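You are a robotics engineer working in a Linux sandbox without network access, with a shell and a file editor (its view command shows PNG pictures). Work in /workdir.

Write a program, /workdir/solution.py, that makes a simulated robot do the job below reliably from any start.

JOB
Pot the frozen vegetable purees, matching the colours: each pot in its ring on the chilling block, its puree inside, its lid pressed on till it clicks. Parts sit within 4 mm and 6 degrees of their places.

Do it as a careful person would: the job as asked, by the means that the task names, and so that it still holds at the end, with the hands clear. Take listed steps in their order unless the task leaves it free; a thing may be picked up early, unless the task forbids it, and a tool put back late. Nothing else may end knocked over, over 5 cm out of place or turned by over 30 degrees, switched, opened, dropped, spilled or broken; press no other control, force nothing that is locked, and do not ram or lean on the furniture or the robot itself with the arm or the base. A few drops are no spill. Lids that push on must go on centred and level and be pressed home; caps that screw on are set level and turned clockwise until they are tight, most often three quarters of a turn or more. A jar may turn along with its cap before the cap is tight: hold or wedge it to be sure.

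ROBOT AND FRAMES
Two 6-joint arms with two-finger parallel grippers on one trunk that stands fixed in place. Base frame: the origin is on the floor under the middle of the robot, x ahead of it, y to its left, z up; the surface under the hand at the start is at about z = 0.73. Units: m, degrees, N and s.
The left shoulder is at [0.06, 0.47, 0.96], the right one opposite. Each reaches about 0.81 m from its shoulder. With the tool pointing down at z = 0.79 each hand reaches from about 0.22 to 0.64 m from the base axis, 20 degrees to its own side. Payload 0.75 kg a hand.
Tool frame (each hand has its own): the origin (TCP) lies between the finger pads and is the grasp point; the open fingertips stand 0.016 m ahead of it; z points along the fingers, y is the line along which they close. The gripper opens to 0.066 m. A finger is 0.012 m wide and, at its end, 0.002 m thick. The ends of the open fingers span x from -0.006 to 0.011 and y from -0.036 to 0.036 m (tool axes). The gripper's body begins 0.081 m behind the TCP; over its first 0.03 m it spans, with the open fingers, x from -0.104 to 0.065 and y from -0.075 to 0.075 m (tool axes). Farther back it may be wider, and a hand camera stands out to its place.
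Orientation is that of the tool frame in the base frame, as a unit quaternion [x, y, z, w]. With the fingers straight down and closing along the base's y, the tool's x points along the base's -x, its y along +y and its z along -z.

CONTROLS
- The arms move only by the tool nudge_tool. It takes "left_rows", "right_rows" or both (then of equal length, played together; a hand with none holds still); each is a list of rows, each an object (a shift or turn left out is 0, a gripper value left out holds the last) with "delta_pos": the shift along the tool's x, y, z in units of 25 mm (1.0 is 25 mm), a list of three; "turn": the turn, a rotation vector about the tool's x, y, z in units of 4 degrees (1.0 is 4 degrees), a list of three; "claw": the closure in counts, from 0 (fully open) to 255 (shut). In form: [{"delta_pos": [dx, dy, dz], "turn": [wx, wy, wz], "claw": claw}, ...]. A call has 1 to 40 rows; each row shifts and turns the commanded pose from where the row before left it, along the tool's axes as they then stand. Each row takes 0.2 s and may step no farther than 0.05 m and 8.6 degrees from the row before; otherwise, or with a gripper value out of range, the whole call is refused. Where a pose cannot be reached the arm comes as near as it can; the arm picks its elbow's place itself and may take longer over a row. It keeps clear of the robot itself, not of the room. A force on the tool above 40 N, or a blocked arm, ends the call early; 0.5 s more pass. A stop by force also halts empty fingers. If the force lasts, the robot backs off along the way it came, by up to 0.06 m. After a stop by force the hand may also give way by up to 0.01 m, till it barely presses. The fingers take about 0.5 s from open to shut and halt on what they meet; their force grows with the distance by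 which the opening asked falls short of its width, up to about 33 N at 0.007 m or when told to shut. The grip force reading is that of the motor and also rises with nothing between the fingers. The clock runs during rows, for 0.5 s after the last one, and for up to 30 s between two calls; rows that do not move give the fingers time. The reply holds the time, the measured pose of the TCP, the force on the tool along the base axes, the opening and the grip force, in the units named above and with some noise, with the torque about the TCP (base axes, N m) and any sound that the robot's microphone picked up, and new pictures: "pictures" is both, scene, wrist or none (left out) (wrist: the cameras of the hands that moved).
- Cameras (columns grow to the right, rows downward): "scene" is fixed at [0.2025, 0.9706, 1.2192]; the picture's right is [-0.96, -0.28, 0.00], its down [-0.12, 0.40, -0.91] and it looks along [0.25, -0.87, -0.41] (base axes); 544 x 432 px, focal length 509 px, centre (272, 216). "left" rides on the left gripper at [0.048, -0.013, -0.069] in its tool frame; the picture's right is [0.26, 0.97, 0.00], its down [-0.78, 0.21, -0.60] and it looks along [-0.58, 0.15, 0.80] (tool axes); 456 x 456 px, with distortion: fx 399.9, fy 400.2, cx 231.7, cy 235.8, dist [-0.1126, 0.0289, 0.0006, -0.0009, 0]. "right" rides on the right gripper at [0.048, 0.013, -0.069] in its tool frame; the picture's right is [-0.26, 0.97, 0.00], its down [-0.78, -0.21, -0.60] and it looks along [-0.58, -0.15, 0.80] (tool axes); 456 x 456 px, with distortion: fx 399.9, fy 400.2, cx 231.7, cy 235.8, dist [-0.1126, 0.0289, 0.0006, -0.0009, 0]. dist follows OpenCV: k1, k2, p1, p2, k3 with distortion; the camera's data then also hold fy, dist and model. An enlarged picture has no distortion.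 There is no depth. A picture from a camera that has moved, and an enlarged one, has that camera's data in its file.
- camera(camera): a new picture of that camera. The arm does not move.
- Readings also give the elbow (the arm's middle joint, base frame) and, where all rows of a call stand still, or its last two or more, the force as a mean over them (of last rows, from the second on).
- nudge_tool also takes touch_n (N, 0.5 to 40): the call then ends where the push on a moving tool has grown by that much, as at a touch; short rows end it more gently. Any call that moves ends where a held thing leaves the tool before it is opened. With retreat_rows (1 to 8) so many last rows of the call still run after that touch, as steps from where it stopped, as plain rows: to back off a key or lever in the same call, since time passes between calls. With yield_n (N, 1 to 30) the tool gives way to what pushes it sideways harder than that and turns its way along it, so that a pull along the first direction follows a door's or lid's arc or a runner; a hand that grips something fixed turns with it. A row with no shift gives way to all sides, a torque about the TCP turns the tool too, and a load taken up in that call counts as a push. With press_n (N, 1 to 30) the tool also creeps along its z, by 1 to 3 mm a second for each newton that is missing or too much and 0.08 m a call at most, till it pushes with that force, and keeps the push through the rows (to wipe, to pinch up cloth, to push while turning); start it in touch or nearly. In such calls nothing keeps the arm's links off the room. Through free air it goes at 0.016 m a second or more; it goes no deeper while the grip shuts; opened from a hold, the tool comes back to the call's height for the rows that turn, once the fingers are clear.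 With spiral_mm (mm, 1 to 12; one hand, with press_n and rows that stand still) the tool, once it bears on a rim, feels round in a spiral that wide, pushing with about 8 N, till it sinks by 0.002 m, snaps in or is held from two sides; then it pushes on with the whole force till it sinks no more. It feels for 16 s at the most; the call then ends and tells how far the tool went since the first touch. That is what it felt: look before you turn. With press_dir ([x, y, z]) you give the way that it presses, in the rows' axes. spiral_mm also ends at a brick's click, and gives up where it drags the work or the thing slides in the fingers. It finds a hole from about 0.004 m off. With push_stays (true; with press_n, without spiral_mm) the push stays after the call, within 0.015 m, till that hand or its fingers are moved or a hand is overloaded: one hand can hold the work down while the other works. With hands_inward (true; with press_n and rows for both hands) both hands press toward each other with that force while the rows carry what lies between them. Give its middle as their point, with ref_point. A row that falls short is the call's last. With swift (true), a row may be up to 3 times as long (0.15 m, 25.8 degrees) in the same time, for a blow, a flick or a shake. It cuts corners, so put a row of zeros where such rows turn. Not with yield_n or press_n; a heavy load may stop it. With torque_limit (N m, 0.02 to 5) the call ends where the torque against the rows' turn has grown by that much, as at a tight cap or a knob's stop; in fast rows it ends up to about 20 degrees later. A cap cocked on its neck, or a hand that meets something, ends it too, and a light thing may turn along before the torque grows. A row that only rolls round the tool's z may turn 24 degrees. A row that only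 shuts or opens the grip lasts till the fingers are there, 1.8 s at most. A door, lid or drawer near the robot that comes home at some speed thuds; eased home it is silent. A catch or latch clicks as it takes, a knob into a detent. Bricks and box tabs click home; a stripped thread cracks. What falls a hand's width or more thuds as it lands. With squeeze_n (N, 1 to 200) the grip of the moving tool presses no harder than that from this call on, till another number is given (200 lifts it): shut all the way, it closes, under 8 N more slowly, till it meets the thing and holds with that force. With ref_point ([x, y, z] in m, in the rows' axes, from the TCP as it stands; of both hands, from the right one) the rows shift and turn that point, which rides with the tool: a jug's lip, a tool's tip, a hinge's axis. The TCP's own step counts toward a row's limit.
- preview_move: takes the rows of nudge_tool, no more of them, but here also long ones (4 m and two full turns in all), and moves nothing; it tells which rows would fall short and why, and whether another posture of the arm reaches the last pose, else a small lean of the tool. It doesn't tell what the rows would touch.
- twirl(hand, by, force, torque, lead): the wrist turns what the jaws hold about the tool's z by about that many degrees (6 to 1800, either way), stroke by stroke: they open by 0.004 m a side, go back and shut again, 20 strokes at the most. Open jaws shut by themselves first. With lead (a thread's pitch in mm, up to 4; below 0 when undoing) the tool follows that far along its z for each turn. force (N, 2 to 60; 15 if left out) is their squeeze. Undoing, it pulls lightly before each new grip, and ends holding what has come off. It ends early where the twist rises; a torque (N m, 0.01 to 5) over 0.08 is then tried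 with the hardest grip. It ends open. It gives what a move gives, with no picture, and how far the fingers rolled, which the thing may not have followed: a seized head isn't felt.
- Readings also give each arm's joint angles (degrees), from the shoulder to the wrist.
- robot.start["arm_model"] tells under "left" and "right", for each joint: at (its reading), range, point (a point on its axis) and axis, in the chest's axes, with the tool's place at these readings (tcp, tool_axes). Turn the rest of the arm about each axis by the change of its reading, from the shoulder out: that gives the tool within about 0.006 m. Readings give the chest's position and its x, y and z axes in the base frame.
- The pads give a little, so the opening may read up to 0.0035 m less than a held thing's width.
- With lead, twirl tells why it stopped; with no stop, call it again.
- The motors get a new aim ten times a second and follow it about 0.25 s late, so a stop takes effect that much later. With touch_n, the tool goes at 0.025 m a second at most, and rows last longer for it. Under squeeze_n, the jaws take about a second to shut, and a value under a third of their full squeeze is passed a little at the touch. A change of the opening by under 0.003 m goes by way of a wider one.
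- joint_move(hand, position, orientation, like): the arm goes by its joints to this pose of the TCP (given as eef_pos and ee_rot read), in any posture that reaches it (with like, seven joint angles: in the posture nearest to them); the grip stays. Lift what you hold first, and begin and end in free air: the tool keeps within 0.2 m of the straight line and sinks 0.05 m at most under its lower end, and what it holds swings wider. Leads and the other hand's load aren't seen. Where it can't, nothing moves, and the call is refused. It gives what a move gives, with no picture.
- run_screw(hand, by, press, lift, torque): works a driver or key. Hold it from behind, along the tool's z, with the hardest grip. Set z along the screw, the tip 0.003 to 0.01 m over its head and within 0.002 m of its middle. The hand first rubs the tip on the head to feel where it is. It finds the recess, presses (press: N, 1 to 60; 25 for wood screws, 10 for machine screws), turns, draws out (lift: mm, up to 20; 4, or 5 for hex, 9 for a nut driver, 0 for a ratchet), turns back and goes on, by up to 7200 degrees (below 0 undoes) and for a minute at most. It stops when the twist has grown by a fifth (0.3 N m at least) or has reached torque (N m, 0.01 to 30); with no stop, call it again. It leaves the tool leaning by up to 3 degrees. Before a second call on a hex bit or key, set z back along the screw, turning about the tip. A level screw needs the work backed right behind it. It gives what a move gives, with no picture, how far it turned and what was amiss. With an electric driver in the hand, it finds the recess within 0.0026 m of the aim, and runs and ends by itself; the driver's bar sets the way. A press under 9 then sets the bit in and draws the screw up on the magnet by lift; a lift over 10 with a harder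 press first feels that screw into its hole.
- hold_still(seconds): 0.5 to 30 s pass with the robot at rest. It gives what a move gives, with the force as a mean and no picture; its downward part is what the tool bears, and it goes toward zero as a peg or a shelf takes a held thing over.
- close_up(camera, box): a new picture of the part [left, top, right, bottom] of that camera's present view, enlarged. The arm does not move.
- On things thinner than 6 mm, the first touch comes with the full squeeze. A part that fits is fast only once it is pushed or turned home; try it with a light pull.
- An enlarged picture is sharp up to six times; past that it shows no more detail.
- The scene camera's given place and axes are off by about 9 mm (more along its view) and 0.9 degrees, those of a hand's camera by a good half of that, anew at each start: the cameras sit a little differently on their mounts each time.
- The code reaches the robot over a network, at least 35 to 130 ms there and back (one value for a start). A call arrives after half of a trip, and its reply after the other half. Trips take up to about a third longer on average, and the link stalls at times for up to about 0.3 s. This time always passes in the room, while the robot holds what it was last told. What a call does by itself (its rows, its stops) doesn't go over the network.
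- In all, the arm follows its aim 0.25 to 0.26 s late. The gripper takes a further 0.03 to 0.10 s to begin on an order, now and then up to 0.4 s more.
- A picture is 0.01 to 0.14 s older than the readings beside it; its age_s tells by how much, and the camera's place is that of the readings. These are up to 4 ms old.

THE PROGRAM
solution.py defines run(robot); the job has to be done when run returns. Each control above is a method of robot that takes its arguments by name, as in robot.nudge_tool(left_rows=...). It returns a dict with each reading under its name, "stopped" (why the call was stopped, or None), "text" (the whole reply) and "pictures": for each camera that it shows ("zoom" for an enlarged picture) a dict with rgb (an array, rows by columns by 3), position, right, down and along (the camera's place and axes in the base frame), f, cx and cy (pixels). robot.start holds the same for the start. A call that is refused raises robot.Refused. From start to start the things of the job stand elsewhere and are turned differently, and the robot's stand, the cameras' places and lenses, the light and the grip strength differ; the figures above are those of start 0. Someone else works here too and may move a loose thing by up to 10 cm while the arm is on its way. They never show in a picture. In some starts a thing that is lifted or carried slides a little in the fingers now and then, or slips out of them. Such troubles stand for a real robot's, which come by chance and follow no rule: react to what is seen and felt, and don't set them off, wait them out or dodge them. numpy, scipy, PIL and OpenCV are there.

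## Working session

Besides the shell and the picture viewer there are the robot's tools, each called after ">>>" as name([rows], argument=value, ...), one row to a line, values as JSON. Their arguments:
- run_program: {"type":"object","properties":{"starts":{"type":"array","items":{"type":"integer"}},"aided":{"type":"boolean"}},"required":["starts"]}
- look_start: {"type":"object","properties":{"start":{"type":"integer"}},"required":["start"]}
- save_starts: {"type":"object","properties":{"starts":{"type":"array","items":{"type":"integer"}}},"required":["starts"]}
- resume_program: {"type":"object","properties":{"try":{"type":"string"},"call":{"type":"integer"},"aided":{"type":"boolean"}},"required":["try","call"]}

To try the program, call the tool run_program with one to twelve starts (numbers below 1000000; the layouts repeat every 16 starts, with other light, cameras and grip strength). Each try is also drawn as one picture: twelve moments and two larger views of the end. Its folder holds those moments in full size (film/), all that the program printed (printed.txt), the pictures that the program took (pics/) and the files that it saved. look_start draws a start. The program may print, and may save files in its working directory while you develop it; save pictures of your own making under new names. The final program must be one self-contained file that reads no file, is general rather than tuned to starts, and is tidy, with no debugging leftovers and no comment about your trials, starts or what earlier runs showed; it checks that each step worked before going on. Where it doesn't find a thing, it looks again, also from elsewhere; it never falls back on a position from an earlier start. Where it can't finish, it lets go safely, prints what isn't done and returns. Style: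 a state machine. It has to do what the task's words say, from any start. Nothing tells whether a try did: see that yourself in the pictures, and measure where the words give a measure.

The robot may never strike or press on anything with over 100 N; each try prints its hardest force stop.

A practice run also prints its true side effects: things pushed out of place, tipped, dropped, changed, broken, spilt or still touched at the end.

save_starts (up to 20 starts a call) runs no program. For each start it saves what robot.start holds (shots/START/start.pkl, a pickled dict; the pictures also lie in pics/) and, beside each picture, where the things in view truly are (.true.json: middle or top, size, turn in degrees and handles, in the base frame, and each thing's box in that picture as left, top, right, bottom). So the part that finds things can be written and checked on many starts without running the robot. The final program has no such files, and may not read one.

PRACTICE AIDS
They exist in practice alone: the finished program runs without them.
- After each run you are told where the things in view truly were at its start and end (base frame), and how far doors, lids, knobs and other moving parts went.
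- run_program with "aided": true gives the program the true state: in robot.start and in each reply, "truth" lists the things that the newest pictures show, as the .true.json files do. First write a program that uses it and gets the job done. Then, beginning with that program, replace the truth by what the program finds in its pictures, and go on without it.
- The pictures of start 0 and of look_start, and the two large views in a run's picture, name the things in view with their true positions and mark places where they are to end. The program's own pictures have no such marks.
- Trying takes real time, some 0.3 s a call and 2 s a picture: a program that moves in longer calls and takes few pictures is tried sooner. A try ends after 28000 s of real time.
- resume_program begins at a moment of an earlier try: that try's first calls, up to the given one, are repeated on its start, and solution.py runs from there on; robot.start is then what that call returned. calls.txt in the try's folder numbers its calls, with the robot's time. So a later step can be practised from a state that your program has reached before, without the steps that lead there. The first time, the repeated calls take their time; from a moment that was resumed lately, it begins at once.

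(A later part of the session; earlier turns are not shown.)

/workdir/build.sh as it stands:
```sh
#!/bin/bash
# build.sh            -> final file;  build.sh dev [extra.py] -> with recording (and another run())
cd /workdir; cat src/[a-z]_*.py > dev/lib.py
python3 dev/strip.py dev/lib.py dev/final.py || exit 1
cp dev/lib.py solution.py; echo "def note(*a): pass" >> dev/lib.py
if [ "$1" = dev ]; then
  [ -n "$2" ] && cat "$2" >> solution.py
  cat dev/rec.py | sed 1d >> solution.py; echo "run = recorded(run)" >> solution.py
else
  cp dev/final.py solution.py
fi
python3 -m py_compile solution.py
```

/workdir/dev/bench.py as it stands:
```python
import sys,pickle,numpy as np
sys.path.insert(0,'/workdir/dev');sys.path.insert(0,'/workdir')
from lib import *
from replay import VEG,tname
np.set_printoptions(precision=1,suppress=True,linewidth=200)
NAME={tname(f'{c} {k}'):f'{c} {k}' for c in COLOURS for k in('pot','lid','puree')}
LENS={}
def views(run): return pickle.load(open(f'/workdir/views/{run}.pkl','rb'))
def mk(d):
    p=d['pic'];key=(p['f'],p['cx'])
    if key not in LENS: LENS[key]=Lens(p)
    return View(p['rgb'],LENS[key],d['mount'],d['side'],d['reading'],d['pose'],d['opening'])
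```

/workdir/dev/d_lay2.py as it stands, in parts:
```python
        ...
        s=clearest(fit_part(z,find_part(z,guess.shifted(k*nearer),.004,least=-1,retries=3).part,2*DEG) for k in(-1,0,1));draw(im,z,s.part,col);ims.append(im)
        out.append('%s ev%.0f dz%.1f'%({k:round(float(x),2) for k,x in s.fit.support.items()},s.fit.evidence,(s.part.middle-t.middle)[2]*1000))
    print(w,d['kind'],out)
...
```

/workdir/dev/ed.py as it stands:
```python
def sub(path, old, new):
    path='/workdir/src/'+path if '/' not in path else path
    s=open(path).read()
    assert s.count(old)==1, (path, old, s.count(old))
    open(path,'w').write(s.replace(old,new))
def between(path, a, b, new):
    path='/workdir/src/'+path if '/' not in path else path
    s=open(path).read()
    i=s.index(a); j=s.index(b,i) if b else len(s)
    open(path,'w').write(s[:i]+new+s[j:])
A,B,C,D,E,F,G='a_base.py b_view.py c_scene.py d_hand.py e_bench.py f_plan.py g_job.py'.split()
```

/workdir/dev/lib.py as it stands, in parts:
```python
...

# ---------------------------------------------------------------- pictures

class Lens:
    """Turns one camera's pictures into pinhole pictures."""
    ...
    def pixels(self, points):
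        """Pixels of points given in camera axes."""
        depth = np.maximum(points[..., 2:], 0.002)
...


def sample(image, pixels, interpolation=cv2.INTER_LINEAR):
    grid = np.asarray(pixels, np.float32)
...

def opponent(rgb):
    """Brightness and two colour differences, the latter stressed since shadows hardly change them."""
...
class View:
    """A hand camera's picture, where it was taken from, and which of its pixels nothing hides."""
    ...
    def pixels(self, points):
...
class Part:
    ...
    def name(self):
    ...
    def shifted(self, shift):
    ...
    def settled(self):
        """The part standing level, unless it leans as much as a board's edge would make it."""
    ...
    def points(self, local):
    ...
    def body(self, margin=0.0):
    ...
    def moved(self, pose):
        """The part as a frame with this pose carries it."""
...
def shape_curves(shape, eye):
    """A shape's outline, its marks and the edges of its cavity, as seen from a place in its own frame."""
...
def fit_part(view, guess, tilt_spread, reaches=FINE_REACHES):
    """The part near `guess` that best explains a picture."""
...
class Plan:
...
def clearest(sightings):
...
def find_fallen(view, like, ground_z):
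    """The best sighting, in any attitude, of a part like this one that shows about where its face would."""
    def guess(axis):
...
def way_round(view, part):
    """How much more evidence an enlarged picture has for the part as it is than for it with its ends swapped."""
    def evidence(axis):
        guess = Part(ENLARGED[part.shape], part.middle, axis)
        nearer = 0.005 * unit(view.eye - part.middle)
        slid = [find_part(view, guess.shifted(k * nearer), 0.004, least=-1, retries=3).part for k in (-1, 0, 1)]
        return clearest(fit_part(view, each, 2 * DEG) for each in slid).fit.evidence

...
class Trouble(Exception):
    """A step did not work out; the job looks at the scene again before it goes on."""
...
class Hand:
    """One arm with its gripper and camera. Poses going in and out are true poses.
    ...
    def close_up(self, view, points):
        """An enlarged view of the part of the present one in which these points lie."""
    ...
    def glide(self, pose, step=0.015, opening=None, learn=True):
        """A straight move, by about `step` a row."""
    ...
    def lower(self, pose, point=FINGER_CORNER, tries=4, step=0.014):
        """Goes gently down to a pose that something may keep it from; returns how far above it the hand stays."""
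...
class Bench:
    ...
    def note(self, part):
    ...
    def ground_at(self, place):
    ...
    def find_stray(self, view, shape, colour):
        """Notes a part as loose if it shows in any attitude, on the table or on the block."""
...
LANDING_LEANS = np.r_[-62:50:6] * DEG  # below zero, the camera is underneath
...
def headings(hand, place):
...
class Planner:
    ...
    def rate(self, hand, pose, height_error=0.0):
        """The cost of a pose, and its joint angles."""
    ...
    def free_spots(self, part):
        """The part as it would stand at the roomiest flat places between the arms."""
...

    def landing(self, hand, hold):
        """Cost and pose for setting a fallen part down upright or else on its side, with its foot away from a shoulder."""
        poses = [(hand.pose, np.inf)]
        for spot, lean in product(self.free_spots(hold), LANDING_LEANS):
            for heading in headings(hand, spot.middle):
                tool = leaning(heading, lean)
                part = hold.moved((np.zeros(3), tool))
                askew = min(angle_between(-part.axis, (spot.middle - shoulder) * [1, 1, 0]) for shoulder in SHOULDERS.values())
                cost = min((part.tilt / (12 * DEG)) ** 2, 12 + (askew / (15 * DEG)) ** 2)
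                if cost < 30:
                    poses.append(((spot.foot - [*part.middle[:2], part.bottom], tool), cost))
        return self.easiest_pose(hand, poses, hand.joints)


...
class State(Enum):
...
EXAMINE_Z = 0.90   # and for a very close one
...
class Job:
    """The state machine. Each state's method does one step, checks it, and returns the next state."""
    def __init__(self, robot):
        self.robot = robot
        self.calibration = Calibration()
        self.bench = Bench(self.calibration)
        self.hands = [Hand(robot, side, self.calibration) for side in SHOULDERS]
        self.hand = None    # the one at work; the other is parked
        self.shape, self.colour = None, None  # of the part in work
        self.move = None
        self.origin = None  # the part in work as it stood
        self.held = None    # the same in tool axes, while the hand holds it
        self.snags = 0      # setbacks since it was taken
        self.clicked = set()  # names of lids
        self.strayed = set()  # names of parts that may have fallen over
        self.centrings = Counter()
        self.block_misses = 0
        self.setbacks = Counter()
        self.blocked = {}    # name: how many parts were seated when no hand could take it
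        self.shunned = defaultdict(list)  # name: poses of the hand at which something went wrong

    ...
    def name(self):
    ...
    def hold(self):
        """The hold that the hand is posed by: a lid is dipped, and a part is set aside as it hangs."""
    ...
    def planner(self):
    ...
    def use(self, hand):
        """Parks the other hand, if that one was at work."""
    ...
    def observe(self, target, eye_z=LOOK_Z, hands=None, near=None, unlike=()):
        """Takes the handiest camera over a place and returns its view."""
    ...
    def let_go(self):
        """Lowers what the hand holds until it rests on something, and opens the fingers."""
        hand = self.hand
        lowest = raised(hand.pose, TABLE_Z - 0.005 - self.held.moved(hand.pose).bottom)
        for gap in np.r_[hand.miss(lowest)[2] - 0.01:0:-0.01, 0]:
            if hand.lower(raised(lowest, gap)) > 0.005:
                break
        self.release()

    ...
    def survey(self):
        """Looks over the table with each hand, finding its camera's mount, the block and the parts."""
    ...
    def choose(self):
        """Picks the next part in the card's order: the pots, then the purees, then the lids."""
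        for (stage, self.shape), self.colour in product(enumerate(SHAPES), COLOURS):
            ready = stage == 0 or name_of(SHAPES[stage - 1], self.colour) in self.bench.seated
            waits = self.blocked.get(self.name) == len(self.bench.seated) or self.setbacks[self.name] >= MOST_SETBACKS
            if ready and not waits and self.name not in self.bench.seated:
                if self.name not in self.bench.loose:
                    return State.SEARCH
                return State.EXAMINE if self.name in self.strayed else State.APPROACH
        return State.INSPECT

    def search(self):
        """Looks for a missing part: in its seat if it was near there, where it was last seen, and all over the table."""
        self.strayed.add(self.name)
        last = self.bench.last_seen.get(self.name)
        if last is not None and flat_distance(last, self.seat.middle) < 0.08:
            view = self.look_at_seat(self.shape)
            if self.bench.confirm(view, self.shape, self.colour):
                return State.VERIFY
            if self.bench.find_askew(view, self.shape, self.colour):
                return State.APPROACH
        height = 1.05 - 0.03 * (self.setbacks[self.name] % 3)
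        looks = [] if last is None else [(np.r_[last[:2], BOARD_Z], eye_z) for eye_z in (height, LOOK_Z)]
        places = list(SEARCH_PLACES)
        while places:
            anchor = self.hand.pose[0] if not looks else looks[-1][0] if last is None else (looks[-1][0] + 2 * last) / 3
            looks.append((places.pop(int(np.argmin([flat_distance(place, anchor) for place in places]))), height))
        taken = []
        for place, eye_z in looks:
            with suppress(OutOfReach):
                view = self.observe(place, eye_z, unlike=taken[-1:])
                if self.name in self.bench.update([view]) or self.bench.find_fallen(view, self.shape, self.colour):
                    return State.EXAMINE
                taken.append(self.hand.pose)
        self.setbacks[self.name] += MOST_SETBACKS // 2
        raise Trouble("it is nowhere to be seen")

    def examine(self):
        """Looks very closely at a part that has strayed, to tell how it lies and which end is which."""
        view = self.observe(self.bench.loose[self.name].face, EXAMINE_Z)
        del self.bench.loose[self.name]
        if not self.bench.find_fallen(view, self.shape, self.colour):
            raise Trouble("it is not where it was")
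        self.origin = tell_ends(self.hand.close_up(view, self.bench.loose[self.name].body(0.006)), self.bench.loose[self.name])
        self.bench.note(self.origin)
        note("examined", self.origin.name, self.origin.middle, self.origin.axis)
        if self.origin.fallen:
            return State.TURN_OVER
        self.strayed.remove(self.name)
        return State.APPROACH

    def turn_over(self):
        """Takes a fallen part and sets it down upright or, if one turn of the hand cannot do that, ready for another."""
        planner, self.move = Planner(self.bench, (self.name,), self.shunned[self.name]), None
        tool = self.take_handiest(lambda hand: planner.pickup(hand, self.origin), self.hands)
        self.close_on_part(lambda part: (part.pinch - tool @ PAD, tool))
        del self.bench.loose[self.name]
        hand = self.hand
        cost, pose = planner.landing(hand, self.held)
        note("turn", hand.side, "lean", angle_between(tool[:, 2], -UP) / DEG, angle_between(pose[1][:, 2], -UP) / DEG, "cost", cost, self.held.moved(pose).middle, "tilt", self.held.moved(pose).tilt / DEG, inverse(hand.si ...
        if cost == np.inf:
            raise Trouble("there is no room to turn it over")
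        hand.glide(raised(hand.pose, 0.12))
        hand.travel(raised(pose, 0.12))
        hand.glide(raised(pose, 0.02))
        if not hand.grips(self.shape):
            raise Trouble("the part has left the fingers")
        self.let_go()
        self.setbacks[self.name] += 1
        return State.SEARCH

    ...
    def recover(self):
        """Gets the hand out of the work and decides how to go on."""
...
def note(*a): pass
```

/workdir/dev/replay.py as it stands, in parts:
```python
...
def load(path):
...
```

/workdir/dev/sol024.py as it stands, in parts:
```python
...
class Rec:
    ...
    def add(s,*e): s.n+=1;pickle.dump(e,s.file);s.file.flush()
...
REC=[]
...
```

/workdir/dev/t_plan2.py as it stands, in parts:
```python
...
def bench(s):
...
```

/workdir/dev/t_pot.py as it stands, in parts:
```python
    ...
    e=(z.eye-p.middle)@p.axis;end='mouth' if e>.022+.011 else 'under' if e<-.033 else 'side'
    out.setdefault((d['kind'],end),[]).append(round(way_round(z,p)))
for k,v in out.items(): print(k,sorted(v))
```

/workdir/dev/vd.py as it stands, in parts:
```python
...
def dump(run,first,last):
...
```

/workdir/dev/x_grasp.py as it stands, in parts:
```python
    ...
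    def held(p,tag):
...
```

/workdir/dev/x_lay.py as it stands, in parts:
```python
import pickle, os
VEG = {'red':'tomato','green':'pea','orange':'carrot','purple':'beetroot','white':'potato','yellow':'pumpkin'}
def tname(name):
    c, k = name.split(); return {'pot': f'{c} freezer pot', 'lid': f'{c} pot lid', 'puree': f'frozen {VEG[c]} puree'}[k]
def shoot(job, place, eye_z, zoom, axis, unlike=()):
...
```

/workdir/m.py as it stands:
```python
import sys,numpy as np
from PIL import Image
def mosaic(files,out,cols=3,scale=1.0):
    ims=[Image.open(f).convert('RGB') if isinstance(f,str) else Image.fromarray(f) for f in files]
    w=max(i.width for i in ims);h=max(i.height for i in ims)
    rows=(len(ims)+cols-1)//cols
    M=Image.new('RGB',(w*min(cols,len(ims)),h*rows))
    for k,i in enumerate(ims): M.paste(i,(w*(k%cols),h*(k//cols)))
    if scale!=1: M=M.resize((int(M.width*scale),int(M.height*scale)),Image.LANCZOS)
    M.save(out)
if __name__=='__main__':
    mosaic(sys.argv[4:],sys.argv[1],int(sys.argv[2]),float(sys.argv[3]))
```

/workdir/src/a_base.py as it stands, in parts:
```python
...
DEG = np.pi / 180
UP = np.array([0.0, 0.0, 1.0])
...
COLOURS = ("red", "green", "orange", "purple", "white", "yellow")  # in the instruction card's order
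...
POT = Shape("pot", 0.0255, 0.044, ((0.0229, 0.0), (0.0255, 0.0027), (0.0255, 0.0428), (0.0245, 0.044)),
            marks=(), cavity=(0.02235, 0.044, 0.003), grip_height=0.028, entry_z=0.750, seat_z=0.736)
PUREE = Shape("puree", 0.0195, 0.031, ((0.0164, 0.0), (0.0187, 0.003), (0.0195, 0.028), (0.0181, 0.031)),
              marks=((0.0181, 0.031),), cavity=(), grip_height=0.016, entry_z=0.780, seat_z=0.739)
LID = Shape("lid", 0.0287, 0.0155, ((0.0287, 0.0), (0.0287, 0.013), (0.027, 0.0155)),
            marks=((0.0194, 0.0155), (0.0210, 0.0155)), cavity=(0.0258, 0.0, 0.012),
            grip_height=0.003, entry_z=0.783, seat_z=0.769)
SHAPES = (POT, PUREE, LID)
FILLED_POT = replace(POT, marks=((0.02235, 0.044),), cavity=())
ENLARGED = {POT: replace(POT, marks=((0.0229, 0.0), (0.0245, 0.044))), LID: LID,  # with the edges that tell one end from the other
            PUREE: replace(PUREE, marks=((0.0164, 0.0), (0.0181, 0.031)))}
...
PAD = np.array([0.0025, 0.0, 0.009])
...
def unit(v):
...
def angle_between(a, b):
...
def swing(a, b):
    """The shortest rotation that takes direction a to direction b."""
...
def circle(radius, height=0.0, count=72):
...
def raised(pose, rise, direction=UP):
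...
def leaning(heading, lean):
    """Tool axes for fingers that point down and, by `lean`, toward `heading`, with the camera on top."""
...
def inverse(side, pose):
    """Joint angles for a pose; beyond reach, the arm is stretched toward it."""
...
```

View /workdir/v/a.png

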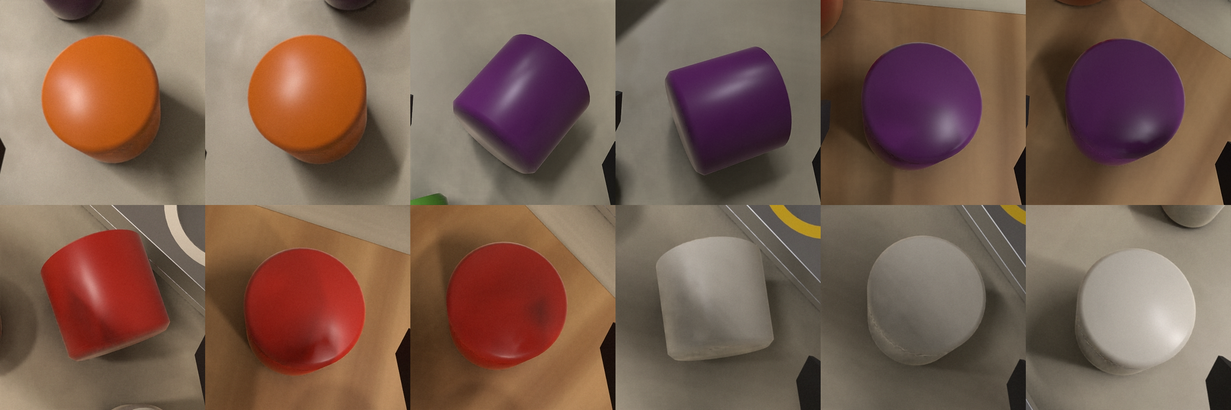

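```bash
cd /workdir/dev; python3 - <<'E'
from ed import *
between(A,"ENLARGED = {","RIM_Z = ","ENLARGED_PUREE = replace(PUREE, marks=((0.0164, 0.0), (0.0181, 0.031)))  # its ends differ little but in these edges\n")
sub(C,"guess = Part(ENLARGED[part.shape], part.middle, axis)","guess = Part(ENLARGED_PUREE if part.shape is PUREE else part.shape, part.middle, axis)")
between(F,"    def landing(",None,'''    def readiness(self, hands, part):
        """The cost of taking a part on its side so that one turn of the hand can stand it up."""
        tools = [leaning(np.arctan2(-part.axis[1], -part.axis[0]) + turn, 36 * DEG) for turn in (-8 * DEG, 8 * DEG)]
        return min(20, *(self.rate(hand, (part.pinch - tool @ PAD, tool))[0] for hand, tool in product(hands, tools)))

    def landing(self, hand, hands, hold):
        """The hand's best pose for setting a fallen part down upright, or else on its side; None if there is none."""
        best, to_beat = None, np.inf
        for spot, lean in product(self.free_spots(hold), LANDING_LEANS):
            tilt = angle_between(leaning(0.0, lean) @ hold.axis, UP)
            topples = tilt > 45 * DEG
            own = ((tilt - 90 * DEG * topples) / (12 * DEG)) ** 2 + 12 * topples
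            for heading in headings(hand, spot.middle) if own < to_beat else ():
                part = hold.moved((np.zeros(3), leaning(heading, lean)))
                pose = spot.foot - [*part.middle[:2], part.bottom], leaning(heading, lean)
                cost, q = self.rate(hand, pose)
                cost += own + 0.3 * np.abs(q - hand.joints).sum()
                if topples and cost < to_beat:
                    cost += self.readiness(hands, hold.moved(pose))
                if cost < to_beat:
                    best, to_beat = pose, cost
        note("  landing", to_beat)
        return best
''')
sub(G,"        self.strayed = set()  # names of parts that may have fallen over\n","")
sub(G,"return State.EXAMINE if self.name in self.strayed else State.APPROACH","return State.EXAMINE if self.bench.loose[self.name].fallen else State.APPROACH")
sub(G,"        self.strayed.add(self.name)\n        last","        last")
sub(G,"            self.strayed.add(self.name)\n","")
sub(G,"self.bench.find_fallen(","self.bench.find_stray(") if False else None
between(G,"    def examine(self):","    def turn_over(",'''    def examine(self):
        """Looks very closely at a part that has strayed, till it is clear how it lies and which end is which."""
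        part, lead, taken = self.bench.loose.pop(self.name), np.zeros(3), []
        for place in part.face + np.outer((0, 0.025, -0.025, 0), part.axis * [1, 1, 0]):
            with suppress(OutOfReach):
                view = self.observe(place, EXAMINE_Z, unlike=2 * taken)
                taken.append(self.hand.pose)
                if sighting := find_fallen(view, part, self.bench.ground_at(part.middle)):
                    part = sighting.part.settled()
                    lead += part.axis * way_round(self.hand.close_up(view, part.body(0.006)), part)
                    note("  lead", lead, part.axis, sighting.quality)
            if abs(lead @ part.axis) > 15:
                break
        self.origin = replace(part, axis=-part.axis) if lead @ part.axis < 0 else part
        self.bench.note(self.origin)
        note("examined", self.origin.name, self.origin.middle, self.origin.axis)
        return State.TURN_OVER if self.origin.fallen and lead.any() else State.APPROACH

''')
sub(G,"self.bench.find_fallen(view","self.bench.find_stray(view")
between(G,"        cost, pose = planner.landing(",'''            raise Trouble("there is no room''','''        pose = planner.landing(hand, self.hands, self.held)
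        if pose is None:
''')
sub(G,'''        hand.glide(raised(hand.pose, 0.12))
''','''        note("turn", hand.side, "lean", angle_between(tool[:, 2], -UP) / DEG, angle_between(pose[1][:, 2], -UP) / DEG, "cost", 0, self.held.moved(pose).middle, "tilt", self.held.moved(pose).tilt / DEG, inverse(hand.side, pose) / DEG)
        hand.glide(raised(hand.pose, 0.12))
''')
sub(G,"if hand.lower(raised(lowest, gap)) > 0.005:","if hand.lower(raised(lowest, gap), tries=3) > 0.004:")
E
cat > x_lay2.py <<'E'


import pickle, os
VEG = {'red':'tomato','green':'pea','orange':'carrot','purple':'beetroot','white':'potato','yellow':'pumpkin'}
def tname(name):
    c, k = name.split(); return {'pot': f'{c} freezer pot', 'lid': f'{c} pot lid', 'puree': f'frozen {VEG[c]} puree'}[k]
JOB = []
def _picture(hand):
    r = hand.robot.camera(camera=hand.side); job = JOB[0]
    t = {t["name"]: t for t in r.get("truth", [])}.get(tname(job.name)) if job.shape else None
    if t: note("  true", job.name, np.array(t["centre"]), t["tilt"])
    return r["pictures"][hand.side]["rgb"], hand.reading, hand.opening
Hand.picture = _picture
def _saving(name):
    f = globals()[name]
    def g(view, *a):
        job = JOB[0]; v = copy(view); v.channels = None; v.rgb = v.rgb.astype(np.float16)
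        pickle.dump((name, REC[0].n, job.name, v.rgb, v.clear, v.lens.matrix, v.eye, v.axes, v.grain, [(p.middle, p.axis) if isinstance(p, Part) else p for p in a]), open("seen.pkl", "ab"))
        return f(view, *a)
    globals()[name] = g
_saving("way_round")
_find_part = find_part
def _run(job):
    global find_part
    JOB.append(job); number = int(os.getcwd().split("start")[-1])
    job.survey()
    for job.shape, job.colour, flips in ((LID, COLOURS[number % 3], 2), (PUREE, COLOURS[number % 6], 1 + number % 2), (POT, COLOURS[(number + 2) % 6], 2 - number % 2)):
        state, turns = State.EXAMINE if job.name in job.bench.loose else State.SEARCH, 0
        while job.setbacks[job.name] < 10:
            try:
                if state in (State.APPROACH, State.TURN_OVER) and flips and (job.origin.axis[2] > -0.7):
                    flips -= 1; job.origin = replace(job.origin, axis=-job.origin.axis); note("upset", job.name)
                    def find_part(view, guess, *a, **k):
                        s = _find_part(view, replace(guess, axis=-guess.axis), *a, **k)
                        return s and replace(s, part=replace(s.part, axis=-s.part.axis))
                    try: state = job.turn_over()
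                    finally: find_part = _find_part
                    continue
                if state is State.APPROACH: note("righted", job.name, job.setbacks[job.name]); break
                if state is State.TURN_OVER: flips = 0
                if state is State.CHOOSE: state = State.EXAMINE if job.name in job.bench.loose else State.SEARCH
                state = getattr(job, state.name.lower())()
            except (Trouble, job.robot.Refused) as trouble:
                print(job.name, trouble); job.setbacks[job.name] += 1; state = job.recover()
    job.use(None)
Job.run = _run
E
cd ..; ./build.sh dev dev/x_lay2.py
```

```text
(no output)
```

>>> run_program(starts=[4,6,7,8,9,11], aided=true)

```text
start 4: the program ran to its end; ended at 722 s after 333 calls; force stops 0; side effects: none; picture: runs/030_start4/film.png
truly, at the start (base frame, m): chilling block middle [0.546, -0.009, 0.74], turned -96.0 degrees; orange freezer pot middle [0.713, 0.427, 0.752], turned -134.0 degrees; frozen carrot puree middle [0.44, -0.246, 0.754], turned 107.0 degrees; green freezer pot middle [0.608, 0.334, 0.761], turned -23.0 degrees; frozen pea puree middle [0.362, -0.128, 0.745], turned -83.0 degrees; red freezer pot middle [0.301, 0.38, 0.752], turned 88.0 degrees; frozen tomato puree middle [0.566, 0.515, 0.745], turned 140.0 degrees; yellow freezer pot middle [0.474, 0.254, 0.761], turned 76.0 degrees; frozen pumpkin puree middle [0.491, 0.334, 0.754], turned 70.0 degrees; white freezer pot middle [0.352, 0.298, 0.757], turned -39.0 degrees; frozen potato puree middle [0.408, -0.489, 0.745], turned -62.0 degrees; purple freezer pot middle [0.453, 0.419, 0.761], turned 79.0 degrees; frozen beetroot puree middle [0.37, -0.012, 0.745], turned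 -87.0 degrees; orange pot lid middle [0.621, -0.515, 0.738], turned 81.0 degrees; green pot lid middle [0.337, -0.252, 0.738], turned 45.0 degrees; red pot lid middle [0.621, -0.248, 0.747], turned -61.0 degrees
truly, at the end (base frame, m): chilling block middle [0.546, -0.009, 0.74], turned -96.0 degrees; orange freezer pot middle [0.713, 0.427, 0.752], turned -134.0 degrees; frozen carrot puree middle [0.44, -0.246, 0.754], turned 107.0 degrees; green freezer pot middle [0.608, 0.334, 0.761], turned -23.0 degrees; frozen pea puree middle [0.362, -0.128, 0.745], turned -83.0 degrees; red freezer pot middle [0.33, 0.164, 0.752], turned -83.0 degrees; frozen tomato puree middle [0.566, 0.515, 0.745], turned 140.0 degrees; yellow freezer pot middle [0.474, 0.254, 0.761], turned 76.0 degrees; frozen pumpkin puree middle [0.491, 0.334, 0.754], turned 70.0 degrees; white freezer pot middle [0.352, 0.298, 0.757], turned -39.0 degrees; frozen potato puree middle [0.42, 0.05, 0.745], turned 0.0 degrees; purple freezer pot middle [0.453, 0.419, 0.761], turned 79.0 degrees; frozen beetroot puree middle [0.37, -0.012, 0.745], turned -87.0 degrees; orange pot lid middle [0.621, -0.515, 0.738], turned 81.0 degrees; green pot lid middle [0.331, 0.074, 0.738], turned 37.0 degrees; red pot lid middle [0.621, -0.248, 0.747], turned -61.0 degrees
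 | real 616 s, cpu 116 s, calls 333

start 6: the program ran to its end; ended at 494 s after 231 calls; force stops 0; side effects: none; picture: runs/030_start6/film.png
truly, at the start (base frame, m): chilling block middle [0.48, -0.002, 0.74], turned 0.0 degrees; orange freezer pot middle [0.323, 0.17, 0.752], turned 26.0 degrees; frozen carrot puree middle [0.368, -0.507, 0.745], turned -98.0 degrees; green freezer pot middle [0.759, 0.411, 0.752], turned 87.0 degrees; frozen pea puree middle [0.352, -0.391, 0.745], turned -21.0 degrees; red freezer pot middle [0.449, 0.431, 0.761], turned 102.0 degrees; frozen tomato puree middle [0.603, 0.414, 0.754], turned -85.0 degrees; yellow freezer pot middle [0.522, 0.31, 0.761], turned 12.0 degrees; frozen pumpkin puree middle [0.296, 0.254, 0.745], turned 44.0 degrees; white freezer pot middle [0.541, 0.436, 0.761], turned -173.0 degrees; frozen potato puree middle [0.45, -0.274, 0.754], turned 75.0 degrees; purple freezer pot middle [0.689, 0.32, 0.757], turned -2.0 degrees; frozen beetroot puree middle [0.317, 0.326, 0.745], turned -85.0 degrees; orange pot lid middle [0.728, -0.463, 0.738], turned -70.0 degrees; green pot lid middle [0.558, -0.506, 0.738], turned -25.0 degrees; red pot lid middle [0.473, -0.151, 0.744], turned 160.0 degrees
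truly, at the end (base frame, m): chilling block middle [0.48, -0.002, 0.74], turned 0.0 degrees; orange freezer pot middle [0.272, 0.056, 0.752], turned 25.0 degrees; frozen carrot puree middle [0.368, -0.507, 0.745], turned -98.0 degrees; green freezer pot middle [0.759, 0.411, 0.752], turned 87.0 degrees; frozen pea puree middle [0.352, -0.391, 0.745], turned -21.0 degrees; red freezer pot middle [0.449, 0.431, 0.761], turned 102.0 degrees; frozen tomato puree middle [0.541, 0.223, 0.754], turned -16.0 degrees; yellow freezer pot middle [0.522, 0.31, 0.761], turned 12.0 degrees; frozen pumpkin puree middle [0.296, 0.254, 0.745], turned 44.0 degrees; white freezer pot middle [0.541, 0.436, 0.761], turned -173.0 degrees; frozen potato puree middle [0.45, -0.274, 0.754], turned 75.0 degrees; purple freezer pot middle [0.689, 0.32, 0.757], turned -2.0 degrees; frozen beetroot puree middle [0.317, 0.326, 0.745], turned -85.0 degrees; orange pot lid middle [0.728, -0.463, 0.738], turned -70.0 degrees; green pot lid middle [0.558, -0.506, 0.738], turned -25.0 degrees; red pot lid middle [0.597, -0.233, 0.747], turned 48.0 degrees
 | real 457 s, cpu 80 s, calls 231

start 7: the program ran to its end; ended at 567 s after 274 calls; force stops 0; side effects: none; picture: runs/030_start7/film.png
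truly, at the start (base frame, m): chilling block middle [0.507, 0.008, 0.74], turned -94.0 degrees; orange freezer pot middle [0.516, 0.366, 0.761], turned -61.0 degrees; frozen carrot puree middle [0.507, -0.336, 0.754], turned 63.0 degrees; green freezer pot middle [0.56, 0.472, 0.756], turned -167.0 degrees; frozen pea puree middle [0.466, -0.417, 0.754], turned 85.0 degrees; red freezer pot middle [0.329, 0.134, 0.752], turned 107.0 degrees; frozen tomato puree middle [0.76, 0.372, 0.745], turned 179.0 degrees; yellow freezer pot middle [0.668, 0.468, 0.757], turned -104.0 degrees; frozen pumpkin puree middle [0.43, 0.348, 0.754], turned -59.0 degrees; white freezer pot middle [0.371, 0.427, 0.758], turned 47.0 degrees; frozen potato puree middle [0.277, -0.278, 0.745], turned -82.0 degrees; purple freezer pot middle [0.719, 0.279, 0.752], turned 42.0 degrees; frozen beetroot puree middle [0.472, 0.203, 0.754], turned -153.0 degrees; orange pot lid middle [0.766, -0.364, 0.738], turned 152.0 degrees; green pot lid middle [0.36, -0.197, 0.738], turned -150.0 degrees; red pot lid middle [0.615, -0.394, 0.747], turned -163.0 degrees
truly, at the end (base frame, m): chilling block middle [0.507, 0.008, 0.74], turned -94.0 degrees; orange freezer pot middle [0.503, 0.359, 0.761], turned -47.0 degrees; frozen carrot puree middle [0.507, -0.336, 0.754], turned 63.0 degrees; green freezer pot middle [0.56, 0.471, 0.756], turned -167.0 degrees; red freezer pot middle [0.329, 0.134, 0.752], turned 107.0 degrees; frozen tomato puree middle [0.76, 0.372, 0.745], turned 179.0 degrees; yellow freezer pot middle [0.668, 0.468, 0.757], turned -103.0 degrees; frozen pumpkin puree middle [0.431, 0.348, 0.754], turned -59.0 degrees; white freezer pot middle [0.371, 0.426, 0.758],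 turned 47.0 degrees; frozen potato puree middle [0.277, -0.278, 0.745], turned -82.0 degrees; purple freezer pot middle [0.513, 0.267, 0.761], turned 63.0 degrees; frozen beetroot puree middle [0.473, 0.203, 0.754], turned -153.0 degrees; orange pot lid middle [0.766, -0.364, 0.738], turned 152.0 degrees; green pot lid middle [0.271, -0.085, 0.738], turned 8.0 degrees; red pot lid middle [0.615, -0.394, 0.747], turned -163.0 degrees; yellow pot lid middle [0.598, -0.206, 0.747], turned -87.0 degrees
 | real 506 s, cpu 95 s, calls 274

start 8: the program ran to its end; ended at 633 s after 318 calls; force stops 0; side effects: none; picture: runs/030_start8/film.png
truly, at the start (base frame, m): chilling block middle [0.448, -0.003, 0.74], turned 99.0 degrees; orange freezer pot middle [0.376, 0.389, 0.758], turned 96.0 degrees; frozen carrot puree middle [0.647, -0.374, 0.754], turned -7.0 degrees; green freezer pot middle [0.693, 0.361, 0.756], turned 158.0 degrees; frozen pea puree middle [0.45, -0.332, 0.754], turned 21.0 degrees; red freezer pot middle [0.421, 0.507, 0.752], turned -140.0 degrees; frozen tomato puree middle [0.319, 0.224, 0.745], turned -73.0 degrees; yellow freezer pot middle [0.775, 0.436, 0.752], turned -67.0 degrees; frozen pumpkin puree middle [0.601, 0.519, 0.745], turned 92.0 degrees; white freezer pot middle [0.523, 0.509, 0.752], turned -9.0 degrees; frozen potato puree middle [0.29, -0.154, 0.745], turned -156.0 degrees; purple freezer pot middle [0.518, 0.41, 0.761], turned 109.0 degrees; frozen beetroot puree middle [0.61, 0.287, 0.754], turned 29.0 degrees; orange pot lid middle [0.547, -0.354, 0.747], turned 81.0 degrees; green pot lid middle [0.612, -0.024, 0.738], turned 58.0 degrees; red pot lid middle [0.612, 0.111, 0.738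], turned -107.0 degrees
truly, at the end (base frame, m): chilling block middle [0.448, -0.003, 0.74], turned 99.0 degrees; orange freezer pot middle [0.376, 0.388, 0.758], turned 96.0 degrees; frozen carrot puree middle [0.586, -0.302, 0.754], turned -7.0 degrees; green freezer pot middle [0.694, 0.36, 0.756], turned 159.0 degrees; frozen pea puree middle [0.457, -0.329, 0.754], turned 20.0 degrees; red freezer pot middle [0.421, 0.507, 0.752], turned -140.0 degrees; frozen tomato puree middle [0.319, 0.224, 0.745], turned -73.0 degrees; yellow freezer pot middle [0.775, 0.436, 0.752], turned -67.0 degrees; frozen pumpkin puree middle [0.601, 0.519, 0.745], turned 92.0 degrees; white freezer pot middle [0.488, 0.247, 0.761], turned 68.0 degrees; frozen potato puree middle [0.29, -0.154, 0.745], turned -156.0 degrees; purple freezer pot middle [0.519, 0.409, 0.761], turned 109.0 degrees; frozen beetroot puree middle [0.611, 0.286, 0.754], turned 29.0 degrees; orange pot lid middle [0.527, -0.258, 0.747], turned 108.0 degrees; green pot lid middle [0.612, -0.024, 0.738], turned 58.0 degrees; red pot lid middle [0.612, 0.111, 0.738], turned -107.0 degrees
[148] !!! orange puree it does not show under the hand | real 596 s, cpu 113 s, calls 318

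start 9: the program ran to its end; ended at 558 s after 284 calls; force stops 0; side effects: none; picture: runs/030_start9/film.png
truly, at the start (base frame, m): chilling block middle [0.571, 0.007, 0.74], turned -89.0 degrees; orange freezer pot middle [0.393, 0.146, 0.757], turned 164.0 degrees; frozen carrot puree middle [0.463, -0.422, 0.754], turned -100.0 degrees; green freezer pot middle [0.511, 0.491, 0.752], turned -86.0 degrees; frozen pea puree middle [0.546, -0.228, 0.754], turned 153.0 degrees; red freezer pot middle [0.441, 0.308, 0.761], turned -31.0 degrees; frozen tomato puree middle [0.442, 0.415, 0.754], turned 75.0 degrees; yellow freezer pot middle [0.61, 0.294, 0.761], turned -149.0 degrees; frozen pumpkin puree middle [0.71, 0.27, 0.745], turned -129.0 degrees; white freezer pot middle [0.531, 0.266, 0.761], turned -173.0 degrees; frozen potato puree middle [0.332, -0.179, 0.745], turned 70.0 degrees; purple freezer pot middle [0.306, 0.191, 0.752], turned 3.0 degrees; frozen beetroot puree middle [0.373, 0.027, 0.745], turned -116.0 degrees; orange pot lid middle [0.67, -0.492, 0.738], turned 167.0 degrees; green pot lid middle [0.281, -0.299, 0.738], turned -82.0 degrees; red pot lid middle [0.432, -0.312, 0.747], turned -180.0 degrees
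truly, at the end (base frame, m): chilling block middle [0.571, 0.007, 0.74], turned -89.0 degrees; orange freezer pot middle [0.393, 0.146, 0.757], turned 164.0 degrees; frozen carrot puree middle [0.464, -0.421, 0.754], turned -100.0 degrees; green freezer pot middle [0.511, 0.491, 0.752], turned -86.0 degrees; frozen pea puree middle [0.547, -0.227, 0.754], turned 153.0 degrees; red freezer pot middle [0.441, 0.308, 0.761], turned -31.0 degrees; frozen tomato puree middle [0.442, 0.415, 0.754], turned 75.0 degrees; yellow freezer pot middle [0.428, -0.112, 0.752], turned 130.0 degrees; frozen pumpkin puree middle [0.71, 0.27, 0.745], turned -129.0 degrees; white freezer pot middle [0.531, 0.266, 0.761], turned -173.0 degrees; frozen potato puree middle [0.332, -0.179, 0.745], turned 70.0 degrees; purple freezer pot middle [0.306, 0.191, 0.752], turned 3.0 degrees; frozen beetroot puree middle [0.268, 0.059, 0.745], turned 50.0 degrees; orange pot lid middle [0.67, -0.492, 0.738], turned 167.0 degrees; green pot lid middle [0.281, -0.299, 0.738], turned -82.0 degrees; red pot lid middle [0.478, -0.297, 0.747], turned -125.0 degrees
 | real 511 s, cpu 87 s, calls 284

start 11: the program ran to its end; ended at 700 s after 350 calls; force stops 0; side effects: none; picture: runs/030_start11/film.png
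truly, at the start (base frame, m): chilling block middle [0.382, 0.018, 0.74], turned -1.0 degrees; orange freezer pot middle [0.369, 0.184, 0.757], turned 38.0 degrees; frozen carrot puree middle [0.362, -0.125, 0.745], turned 0.0 degrees; green freezer pot middle [0.424, 0.466, 0.757], turned -5.0 degrees; frozen pea puree middle [0.331, -0.3, 0.745], turned -94.0 degrees; red freezer pot middle [0.559, 0.436, 0.761], turned -98.0 degrees; frozen tomato puree middle [0.474, 0.3, 0.754], turned 145.0 degrees; yellow freezer pot middle [0.616, 0.014, 0.752], turned 164.0 degrees; frozen pumpkin puree middle [0.561, 0.101, 0.745], turned -107.0 degrees; white freezer pot middle [0.715, 0.521, 0.752], turned 6.0 degrees; frozen potato puree middle [0.479, -0.317, 0.754], turned 85.0 degrees; purple freezer pot middle [0.6, 0.353, 0.761], turned -93.0 degrees; frozen beetroot puree middle [0.317, 0.4, 0.745], turned 95.0 degrees; orange pot lid middle [0.612, -0.244, 0.747], turned 69.0 degrees; green pot lid middle [0.305, -0.377, 0.738], turned 65.0 degrees; red pot lid middle [0.48, -0.177, 0.747], turned 117.0 degrees
truly, at the end (base frame, m): chilling block middle [0.382, 0.018, 0.74], turned -1.0 degrees; orange freezer pot middle [0.369, 0.184, 0.757], turned 38.0 degrees; frozen carrot puree middle [0.362, -0.125, 0.745], turned 0.0 degrees; green freezer pot middle [0.424, 0.466, 0.757], turned -5.0 degrees; frozen pea puree middle [0.331, -0.3, 0.745], turned -94.0 degrees; red freezer pot middle [0.559, 0.436, 0.761], turned -98.0 degrees; frozen tomato puree middle [0.474, 0.3, 0.754], turned 145.0 degrees; yellow freezer pot middle [0.616, 0.014, 0.752], turned 164.0 degrees; frozen pumpkin puree middle [0.568, 0.087, 0.745], turned 40.0 degrees; white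 freezer pot middle [0.715, 0.521, 0.752], turned 6.0 degrees; frozen potato puree middle [0.484, -0.313, 0.754], turned 85.0 degrees; purple freezer pot middle [0.6, 0.353, 0.761], turned -93.0 degrees; frozen beetroot puree middle [0.317, 0.4, 0.745], turned 95.0 degrees; orange pot lid middle [0.303, -0.192, 0.738], turned 50.0 degrees; green pot lid middle [0.305, -0.377, 0.738], turned 65.0 degrees; red pot lid middle [0.485, -0.173, 0.747], turned 117.0 degrees
[344] !!! green pot it does not show under the hand | real 640 s, cpu 104 s, calls 350
```

```bash
cd /workdir/dev; cat > r_lay2.py <<'E'
import sys,re
for run in sys.argv[1:]:
    print('==',run);line='';tr=None;n=0
    for l in open(f'/workdir/runs/{run}/notes.txt'):
        w=re.sub(r'[\[\],]',' ',l).split()
        if w[1]=='true': tr=w[7]
        elif w[1]=='lead': n+=1
        elif w[1]=='examined':
            import math
            print(line);line=f'{w[0]} {w[2]} {w[3]} true {tr} seen {math.degrees(math.acos(max(-1,min(1,float(w[9]))))):.0f} looks {n}';n=0;tr=None
        elif w[1]=='turn': line+=f' | {w[2]} a{w[4][:-3]} b{w[5][:-3]} tilt {w[12]}'
        elif w[1] in('upset','righted'): line+=' '+w[1]
        elif w[1]=='!!!': line+=' '+' '.join(w[:12])
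    print(line)
E
python3 r_lay2.py 030_start{4,6,7,8,9,11}
```

```text
== 030_start4

46 green lid true 0 seen 0 looks 1 upset | right a44 b44 tilt 92.43
69 green lid true 180 seen 180 looks 1 | right a30 b50 tilt 100.48
90 green lid true 180 seen 180 looks 1 | right a44 b44 tilt 92.46
113 green lid true 180 seen 180 looks 1 | right a44 b44 tilt 92.28
141 green lid true 90 seen 89 looks 2 | left a42 b44 tilt 4.08
167 green lid true 0 seen 0 looks 1 righted
171 white puree true 0 seen 0 looks 1 upset | right a44 b38 tilt 98.09
195 white puree true 88 seen 88 looks 1 | right a30 b44 tilt 14.57
219 white puree true 0 seen 0 looks 1 righted
224 red pot true 0 seen 0 looks 1 upset | left a48 b38 tilt 94.47
252 red pot true 90 seen 93 looks 3 upset | left a38 b50 tilt 0.14
276 red pot true 180 seen 180 looks 1 | left a48 b38 tilt 94.46
306 red pot true 90 seen 90 looks 4 | left a42 b44 tilt 2.45
332 red pot true 0 seen 0 looks 1 righted
== 030_start6

46 red lid true 13 seen 15 looks 1 upset | right a26 b44 tilt 94.86
69 red lid true 162 seen 163 looks 1 | right a44 b32 tilt 88.29
92 red lid true 90 seen 90 looks 1 | right a42 b44 tilt 4.53
115 red lid true 0 seen 0 looks 1 righted
120 red puree true 0 seen 0 looks 1 upset | left a26 b50 tilt 103.92
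143 red puree true 88 seen 88 looks 1 | left a44 b44 tilt 0.82
167 red puree true 0 seen 0 looks 1 righted
170 orange pot true 0 seen 0 looks 1 upset | left a44 b44 tilt 92.42
205 orange pot true 90 seen 95 looks 4 upset | left a42 b44 tilt 1.30
229 orange pot true 0 seen 0 looks 1 righted
== 030_start7

46 green lid true 0 seen 0 looks 1 upset | right a26 b56 tilt 98.29
68 green lid true 180 seen 180 looks 1 | right a34 b56 tilt 90.90
93 green lid true 90 seen 91 looks 1 | right a44 b44 tilt 2.95
117 green lid true 0 seen 0 looks 1 righted
120 green puree true 0 seen 0 looks 1 upset | right a48 b38 tilt 94.41
142 green puree true 88 seen 90 looks 1 upset | right a30 b50 tilt 10.82
168 green puree true 88 seen 180 looks 2 | right a38 b44 tilt 98.08
190 green puree true 88 seen 88 looks 1 | right a42 b44 tilt 2.51
212 green puree true 0 seen 0 looks 1 righted
216 purple pot true 0 seen 0 looks 1 upset | left a44 b38 tilt 98.79
249 purple pot true 90 seen 89 looks 4 | left a30 b56 tilt 3.93
272 purple pot true 0 seen 0 looks 1 righted
== 030_start8

46 orange lid true 0 seen 0 looks 1 upset | right a44 b44 tilt 92.33
69 orange lid true 90 seen 91 looks 1 upset | right a46 b38 tilt 5.58
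89 orange lid true 180 seen 180 looks 1 | right a44 b44 tilt 92.71
114 orange lid true 90 seen 90 looks 1 | right a42 b44 tilt 3.74
137 orange lid true 0 seen 0 looks 1 righted
146 orange puree true 0 seen 0 looks 0 upset 148 !!! orange puree it does not show under the hand
159 orange puree true 0 seen 0 looks 0 righted
163 white pot true 0 seen 0 looks 1 upset | left a48 b44 tilt 88.71
187 white pot true 90 seen 90 looks 2 upset | left a42 b44 tilt 3.68
210 white pot true 180 seen 180 looks 1 | left a48 b44 tilt 88.85
242 white pot true 90 seen 91 looks 4 | left a44 b44 tilt 1.62
263 white pot true 180 seen 180 looks 1 | left a48 b44 tilt 88.65
295 white pot true 90 seen 91 looks 4 | left a42 b44 tilt 5.04
316 white pot true 0 seen 0 looks 1 righted
== 030_start9

46 red lid true 0 seen 0 looks 1 upset | right a34 b50 tilt 95.71
67 red lid true 90 seen 90 looks 1 upset | right a46 b38 tilt 6.29
89 red lid true 180 seen 180 looks 1 | right a44 b44 tilt 93.16
112 red lid true 90 seen 90 looks 1 | right a42 b44 tilt 4.56
135 red lid true 0 seen 0 looks 1 righted
138 purple puree true 0 seen 0 looks 1 upset | right a44 b44 tilt 92.17
160 purple puree true 88 seen 89 looks 1 upset | right a34 b50 tilt 7.58
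186 purple puree true 180 seen 180 looks 2 | right a40 b44 tilt 96.12
210 purple puree true 88 seen 88 looks 1 | right a34 b50 tilt 5.19
233 purple puree true 0 seen 0 looks 1 righted
238 yellow pot true 0 seen 0 looks 1 upset | left a40 b50 tilt 90.19
259 yellow pot true 90 seen 90 looks 1 | left a26 b56 tilt 7.72
282 yellow pot true 0 seen 0 looks 1 righted
== 030_start11

46 orange lid true 0 seen 0 looks 1 upset | right a34 b44 tilt 102.07
69 orange lid true 180 seen 180 looks 1 | right a30 b56 tilt 94.44
93 orange lid true 180 seen 180 looks 1 | right a38 b44 tilt 98.87
115 orange lid true 180 seen 180 looks 1 | right a38 b44 tilt 98.59
137 orange lid true 180 seen 180 looks 1 | right a26 b56 tilt 98.27
159 orange lid true 180 seen 180 looks 1 | right a30 b50 tilt 100.70
182 orange lid true 180 seen 180 looks 1 | right a26 b56 tilt 98.29
205 orange lid true 180 seen 180 looks 1 | right a30 b50 tilt 100.39
229 orange lid true 180 seen 180 looks 1 | right a30 b50 tilt 100.64
250 orange lid true 180 seen 180 looks 1 | right a30 b50 tilt 100.27
271 yellow puree true 0 seen 0 looks 1 upset | left a38 b44 tilt 98.08 281 !!! yellow puree the part has left the fingers
291 yellow puree true 180 seen 180 looks 2 | left a40 b32 tilt 108.12
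318 yellow puree true 88 seen 89 looks 1 | left a38 b44 tilt 6.93
339 yellow puree true 0 seen 0 looks 1 righted
342 green pot true 13 seen 20 looks 1 upset 344 !!! green pot it does not show under the hand
349 green pot true 13 seen 18 looks 1 righted
```

```bash
cd /workdir/dev; cat > t_seen.py <<'E'
from bench import *
import glob
from m import mosaic
SH={s.name:s for s in SHAPES}
def seen(pat):
    for f in sorted(glob.glob(f'/workdir/runs/{pat}/seen.pkl')):
        with open(f,'rb') as h:
            while True:
                try: _,call,name,rgb,clear,M,eye,axes,grain,a=pickle.load(h)
                except EOFError: break
                v=View.__new__(View);v.lens=Lens.__new__(Lens);v.lens.matrix=M;v.rgb=rgb.astype(np.float32);v.channels=opponent(v.rgb);v.clear,v.eye,v.axes,v.grain=clear,eye,axes,grain
                yield f.split('/')[-2][9:],call,v,Part(SH[name.split()[1]],*a[0],name.split()[0])
if __name__=='__main__':
  ims=[]
  for run,call,z,p in seen('030*'):
    if p.shape is POT and p.lies:
        e=(z.eye-p.middle)@p.axis;q=replace(p,axis=p.axis*np.sign(e));q=fit_part(z,q,2*DEG).part
        f=lambda r:np.log(sample(z.rgb,z.pixels(q.points(circle(r,.044)))).sum(1)+10)
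        t='%s:%d e%.0f L%.0f d%.2f'%(run,call,abs(e)*1000,way_round(z,q),np.median(f(.0232)-f(.019)))
        im=cv2.resize(z.rgb.clip(0,255).astype(np.uint8),(190,190),interpolation=cv2.INTER_AREA);cv2.putText(im,t,(2,14),0,.42,(255,255,0),1);ims.append(im)
  mosaic(ims,'/workdir/v/a.png',7,1)
E
python3 t_seen.py
```

```text
(no output)
```

View /workdir/v/a.png

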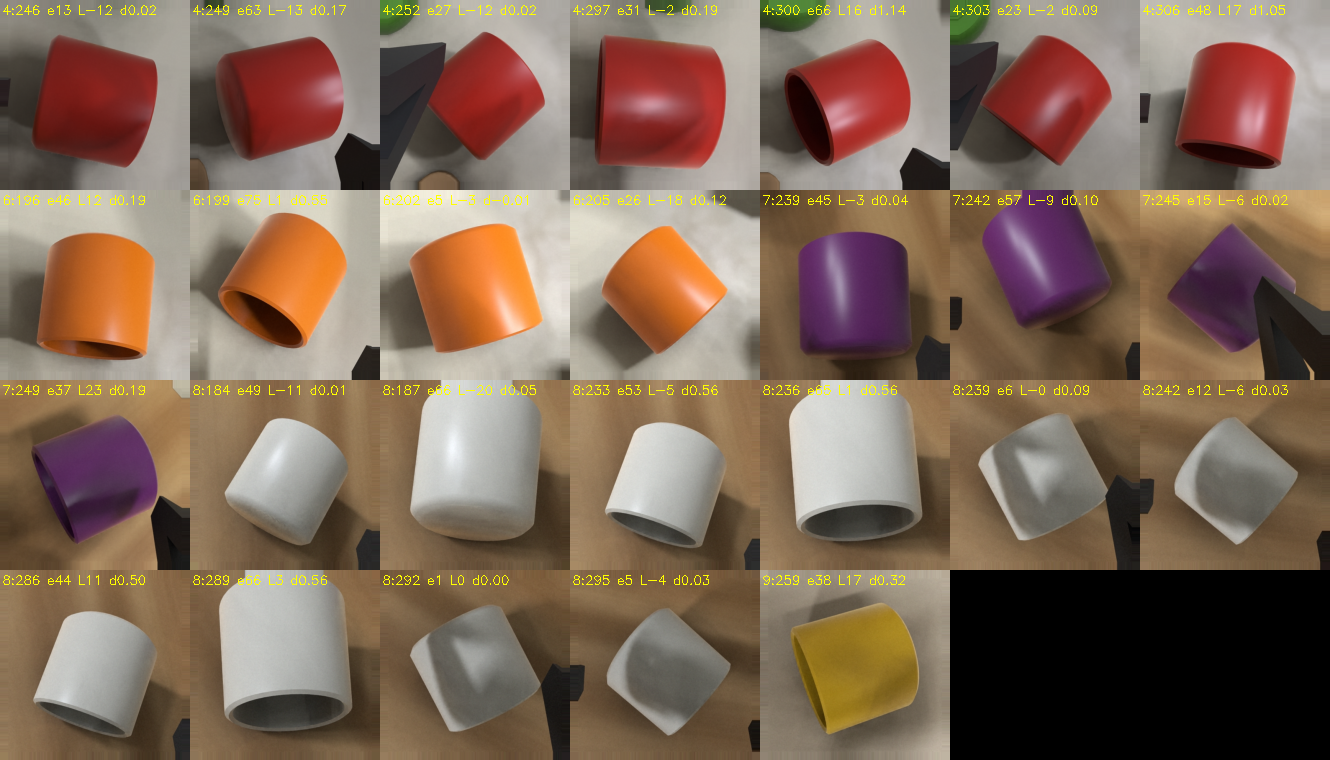

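```bash
cd /workdir/dev; cat > d_seen.py <<'E'
from t_seen import *
def draw(im,v,p,col):
    fr=swing(UP,p.axis)
    for n,(pts,_) in shape_curves(p.shape,(v.eye-p.foot)@fr).items():
        for u in v.pixels(p.points(pts)): cv2.circle(im,tuple(u.round().astype(int).tolist()),2,col,-1)
ims=[]
for run,call,z,p in seen('030*'):
    if f'{run}:{call}' in ('6:199','8:236','8:233'):
        p=replace(p,axis=p.axis*np.sign((z.eye-p.middle)@p.axis));out=[]
        for way,col in ((1,(0,255,255)),(-1,(255,0,255))):
            guess=replace(p,axis=way*p.axis);nearer=.005*unit(z.eye-p.middle);im=z.rgb.clip(0,255).astype(np.uint8)
            s=clearest(fit_part(z,find_part(z,guess.shifted(k*nearer),.004,least=-1,retries=3).part,2*DEG) for k in(-1,0,1));draw(im,z,s.part,col);ims.append(im)
            out.append('%s ev%.0f'%({k:round(float(x),2) for k,x in s.fit.support.items()},s.fit.evidence))
        print(run,call,out,p.axis*100,s.part.axis*100)
mosaic(ims[::2]+ims[1::2],'/workdir/v/a.png',3,.75)
E
python3 d_seen.py
```

```text
6 199 ["{'outline': 0.99, 'mouth': 0.47} ev67", "{'outline': 0.95} ev66"] [44.6 89.5  1.3] [-44.7 -89.4  -0.1]
8 233 ["{'outline': 0.93, 'mouth': 0.33} ev59", "{'outline': 0.95} ev63"] [-54.  -84.1   4.1] [53.5 84.5 -0.5]
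8 236 ["{'outline': 0.92, 'mouth': 0.43} ev59", "{'outline': 0.98} ev59"] [-53.7 -84.4   1.1] [53.1 84.7  1. ]
```

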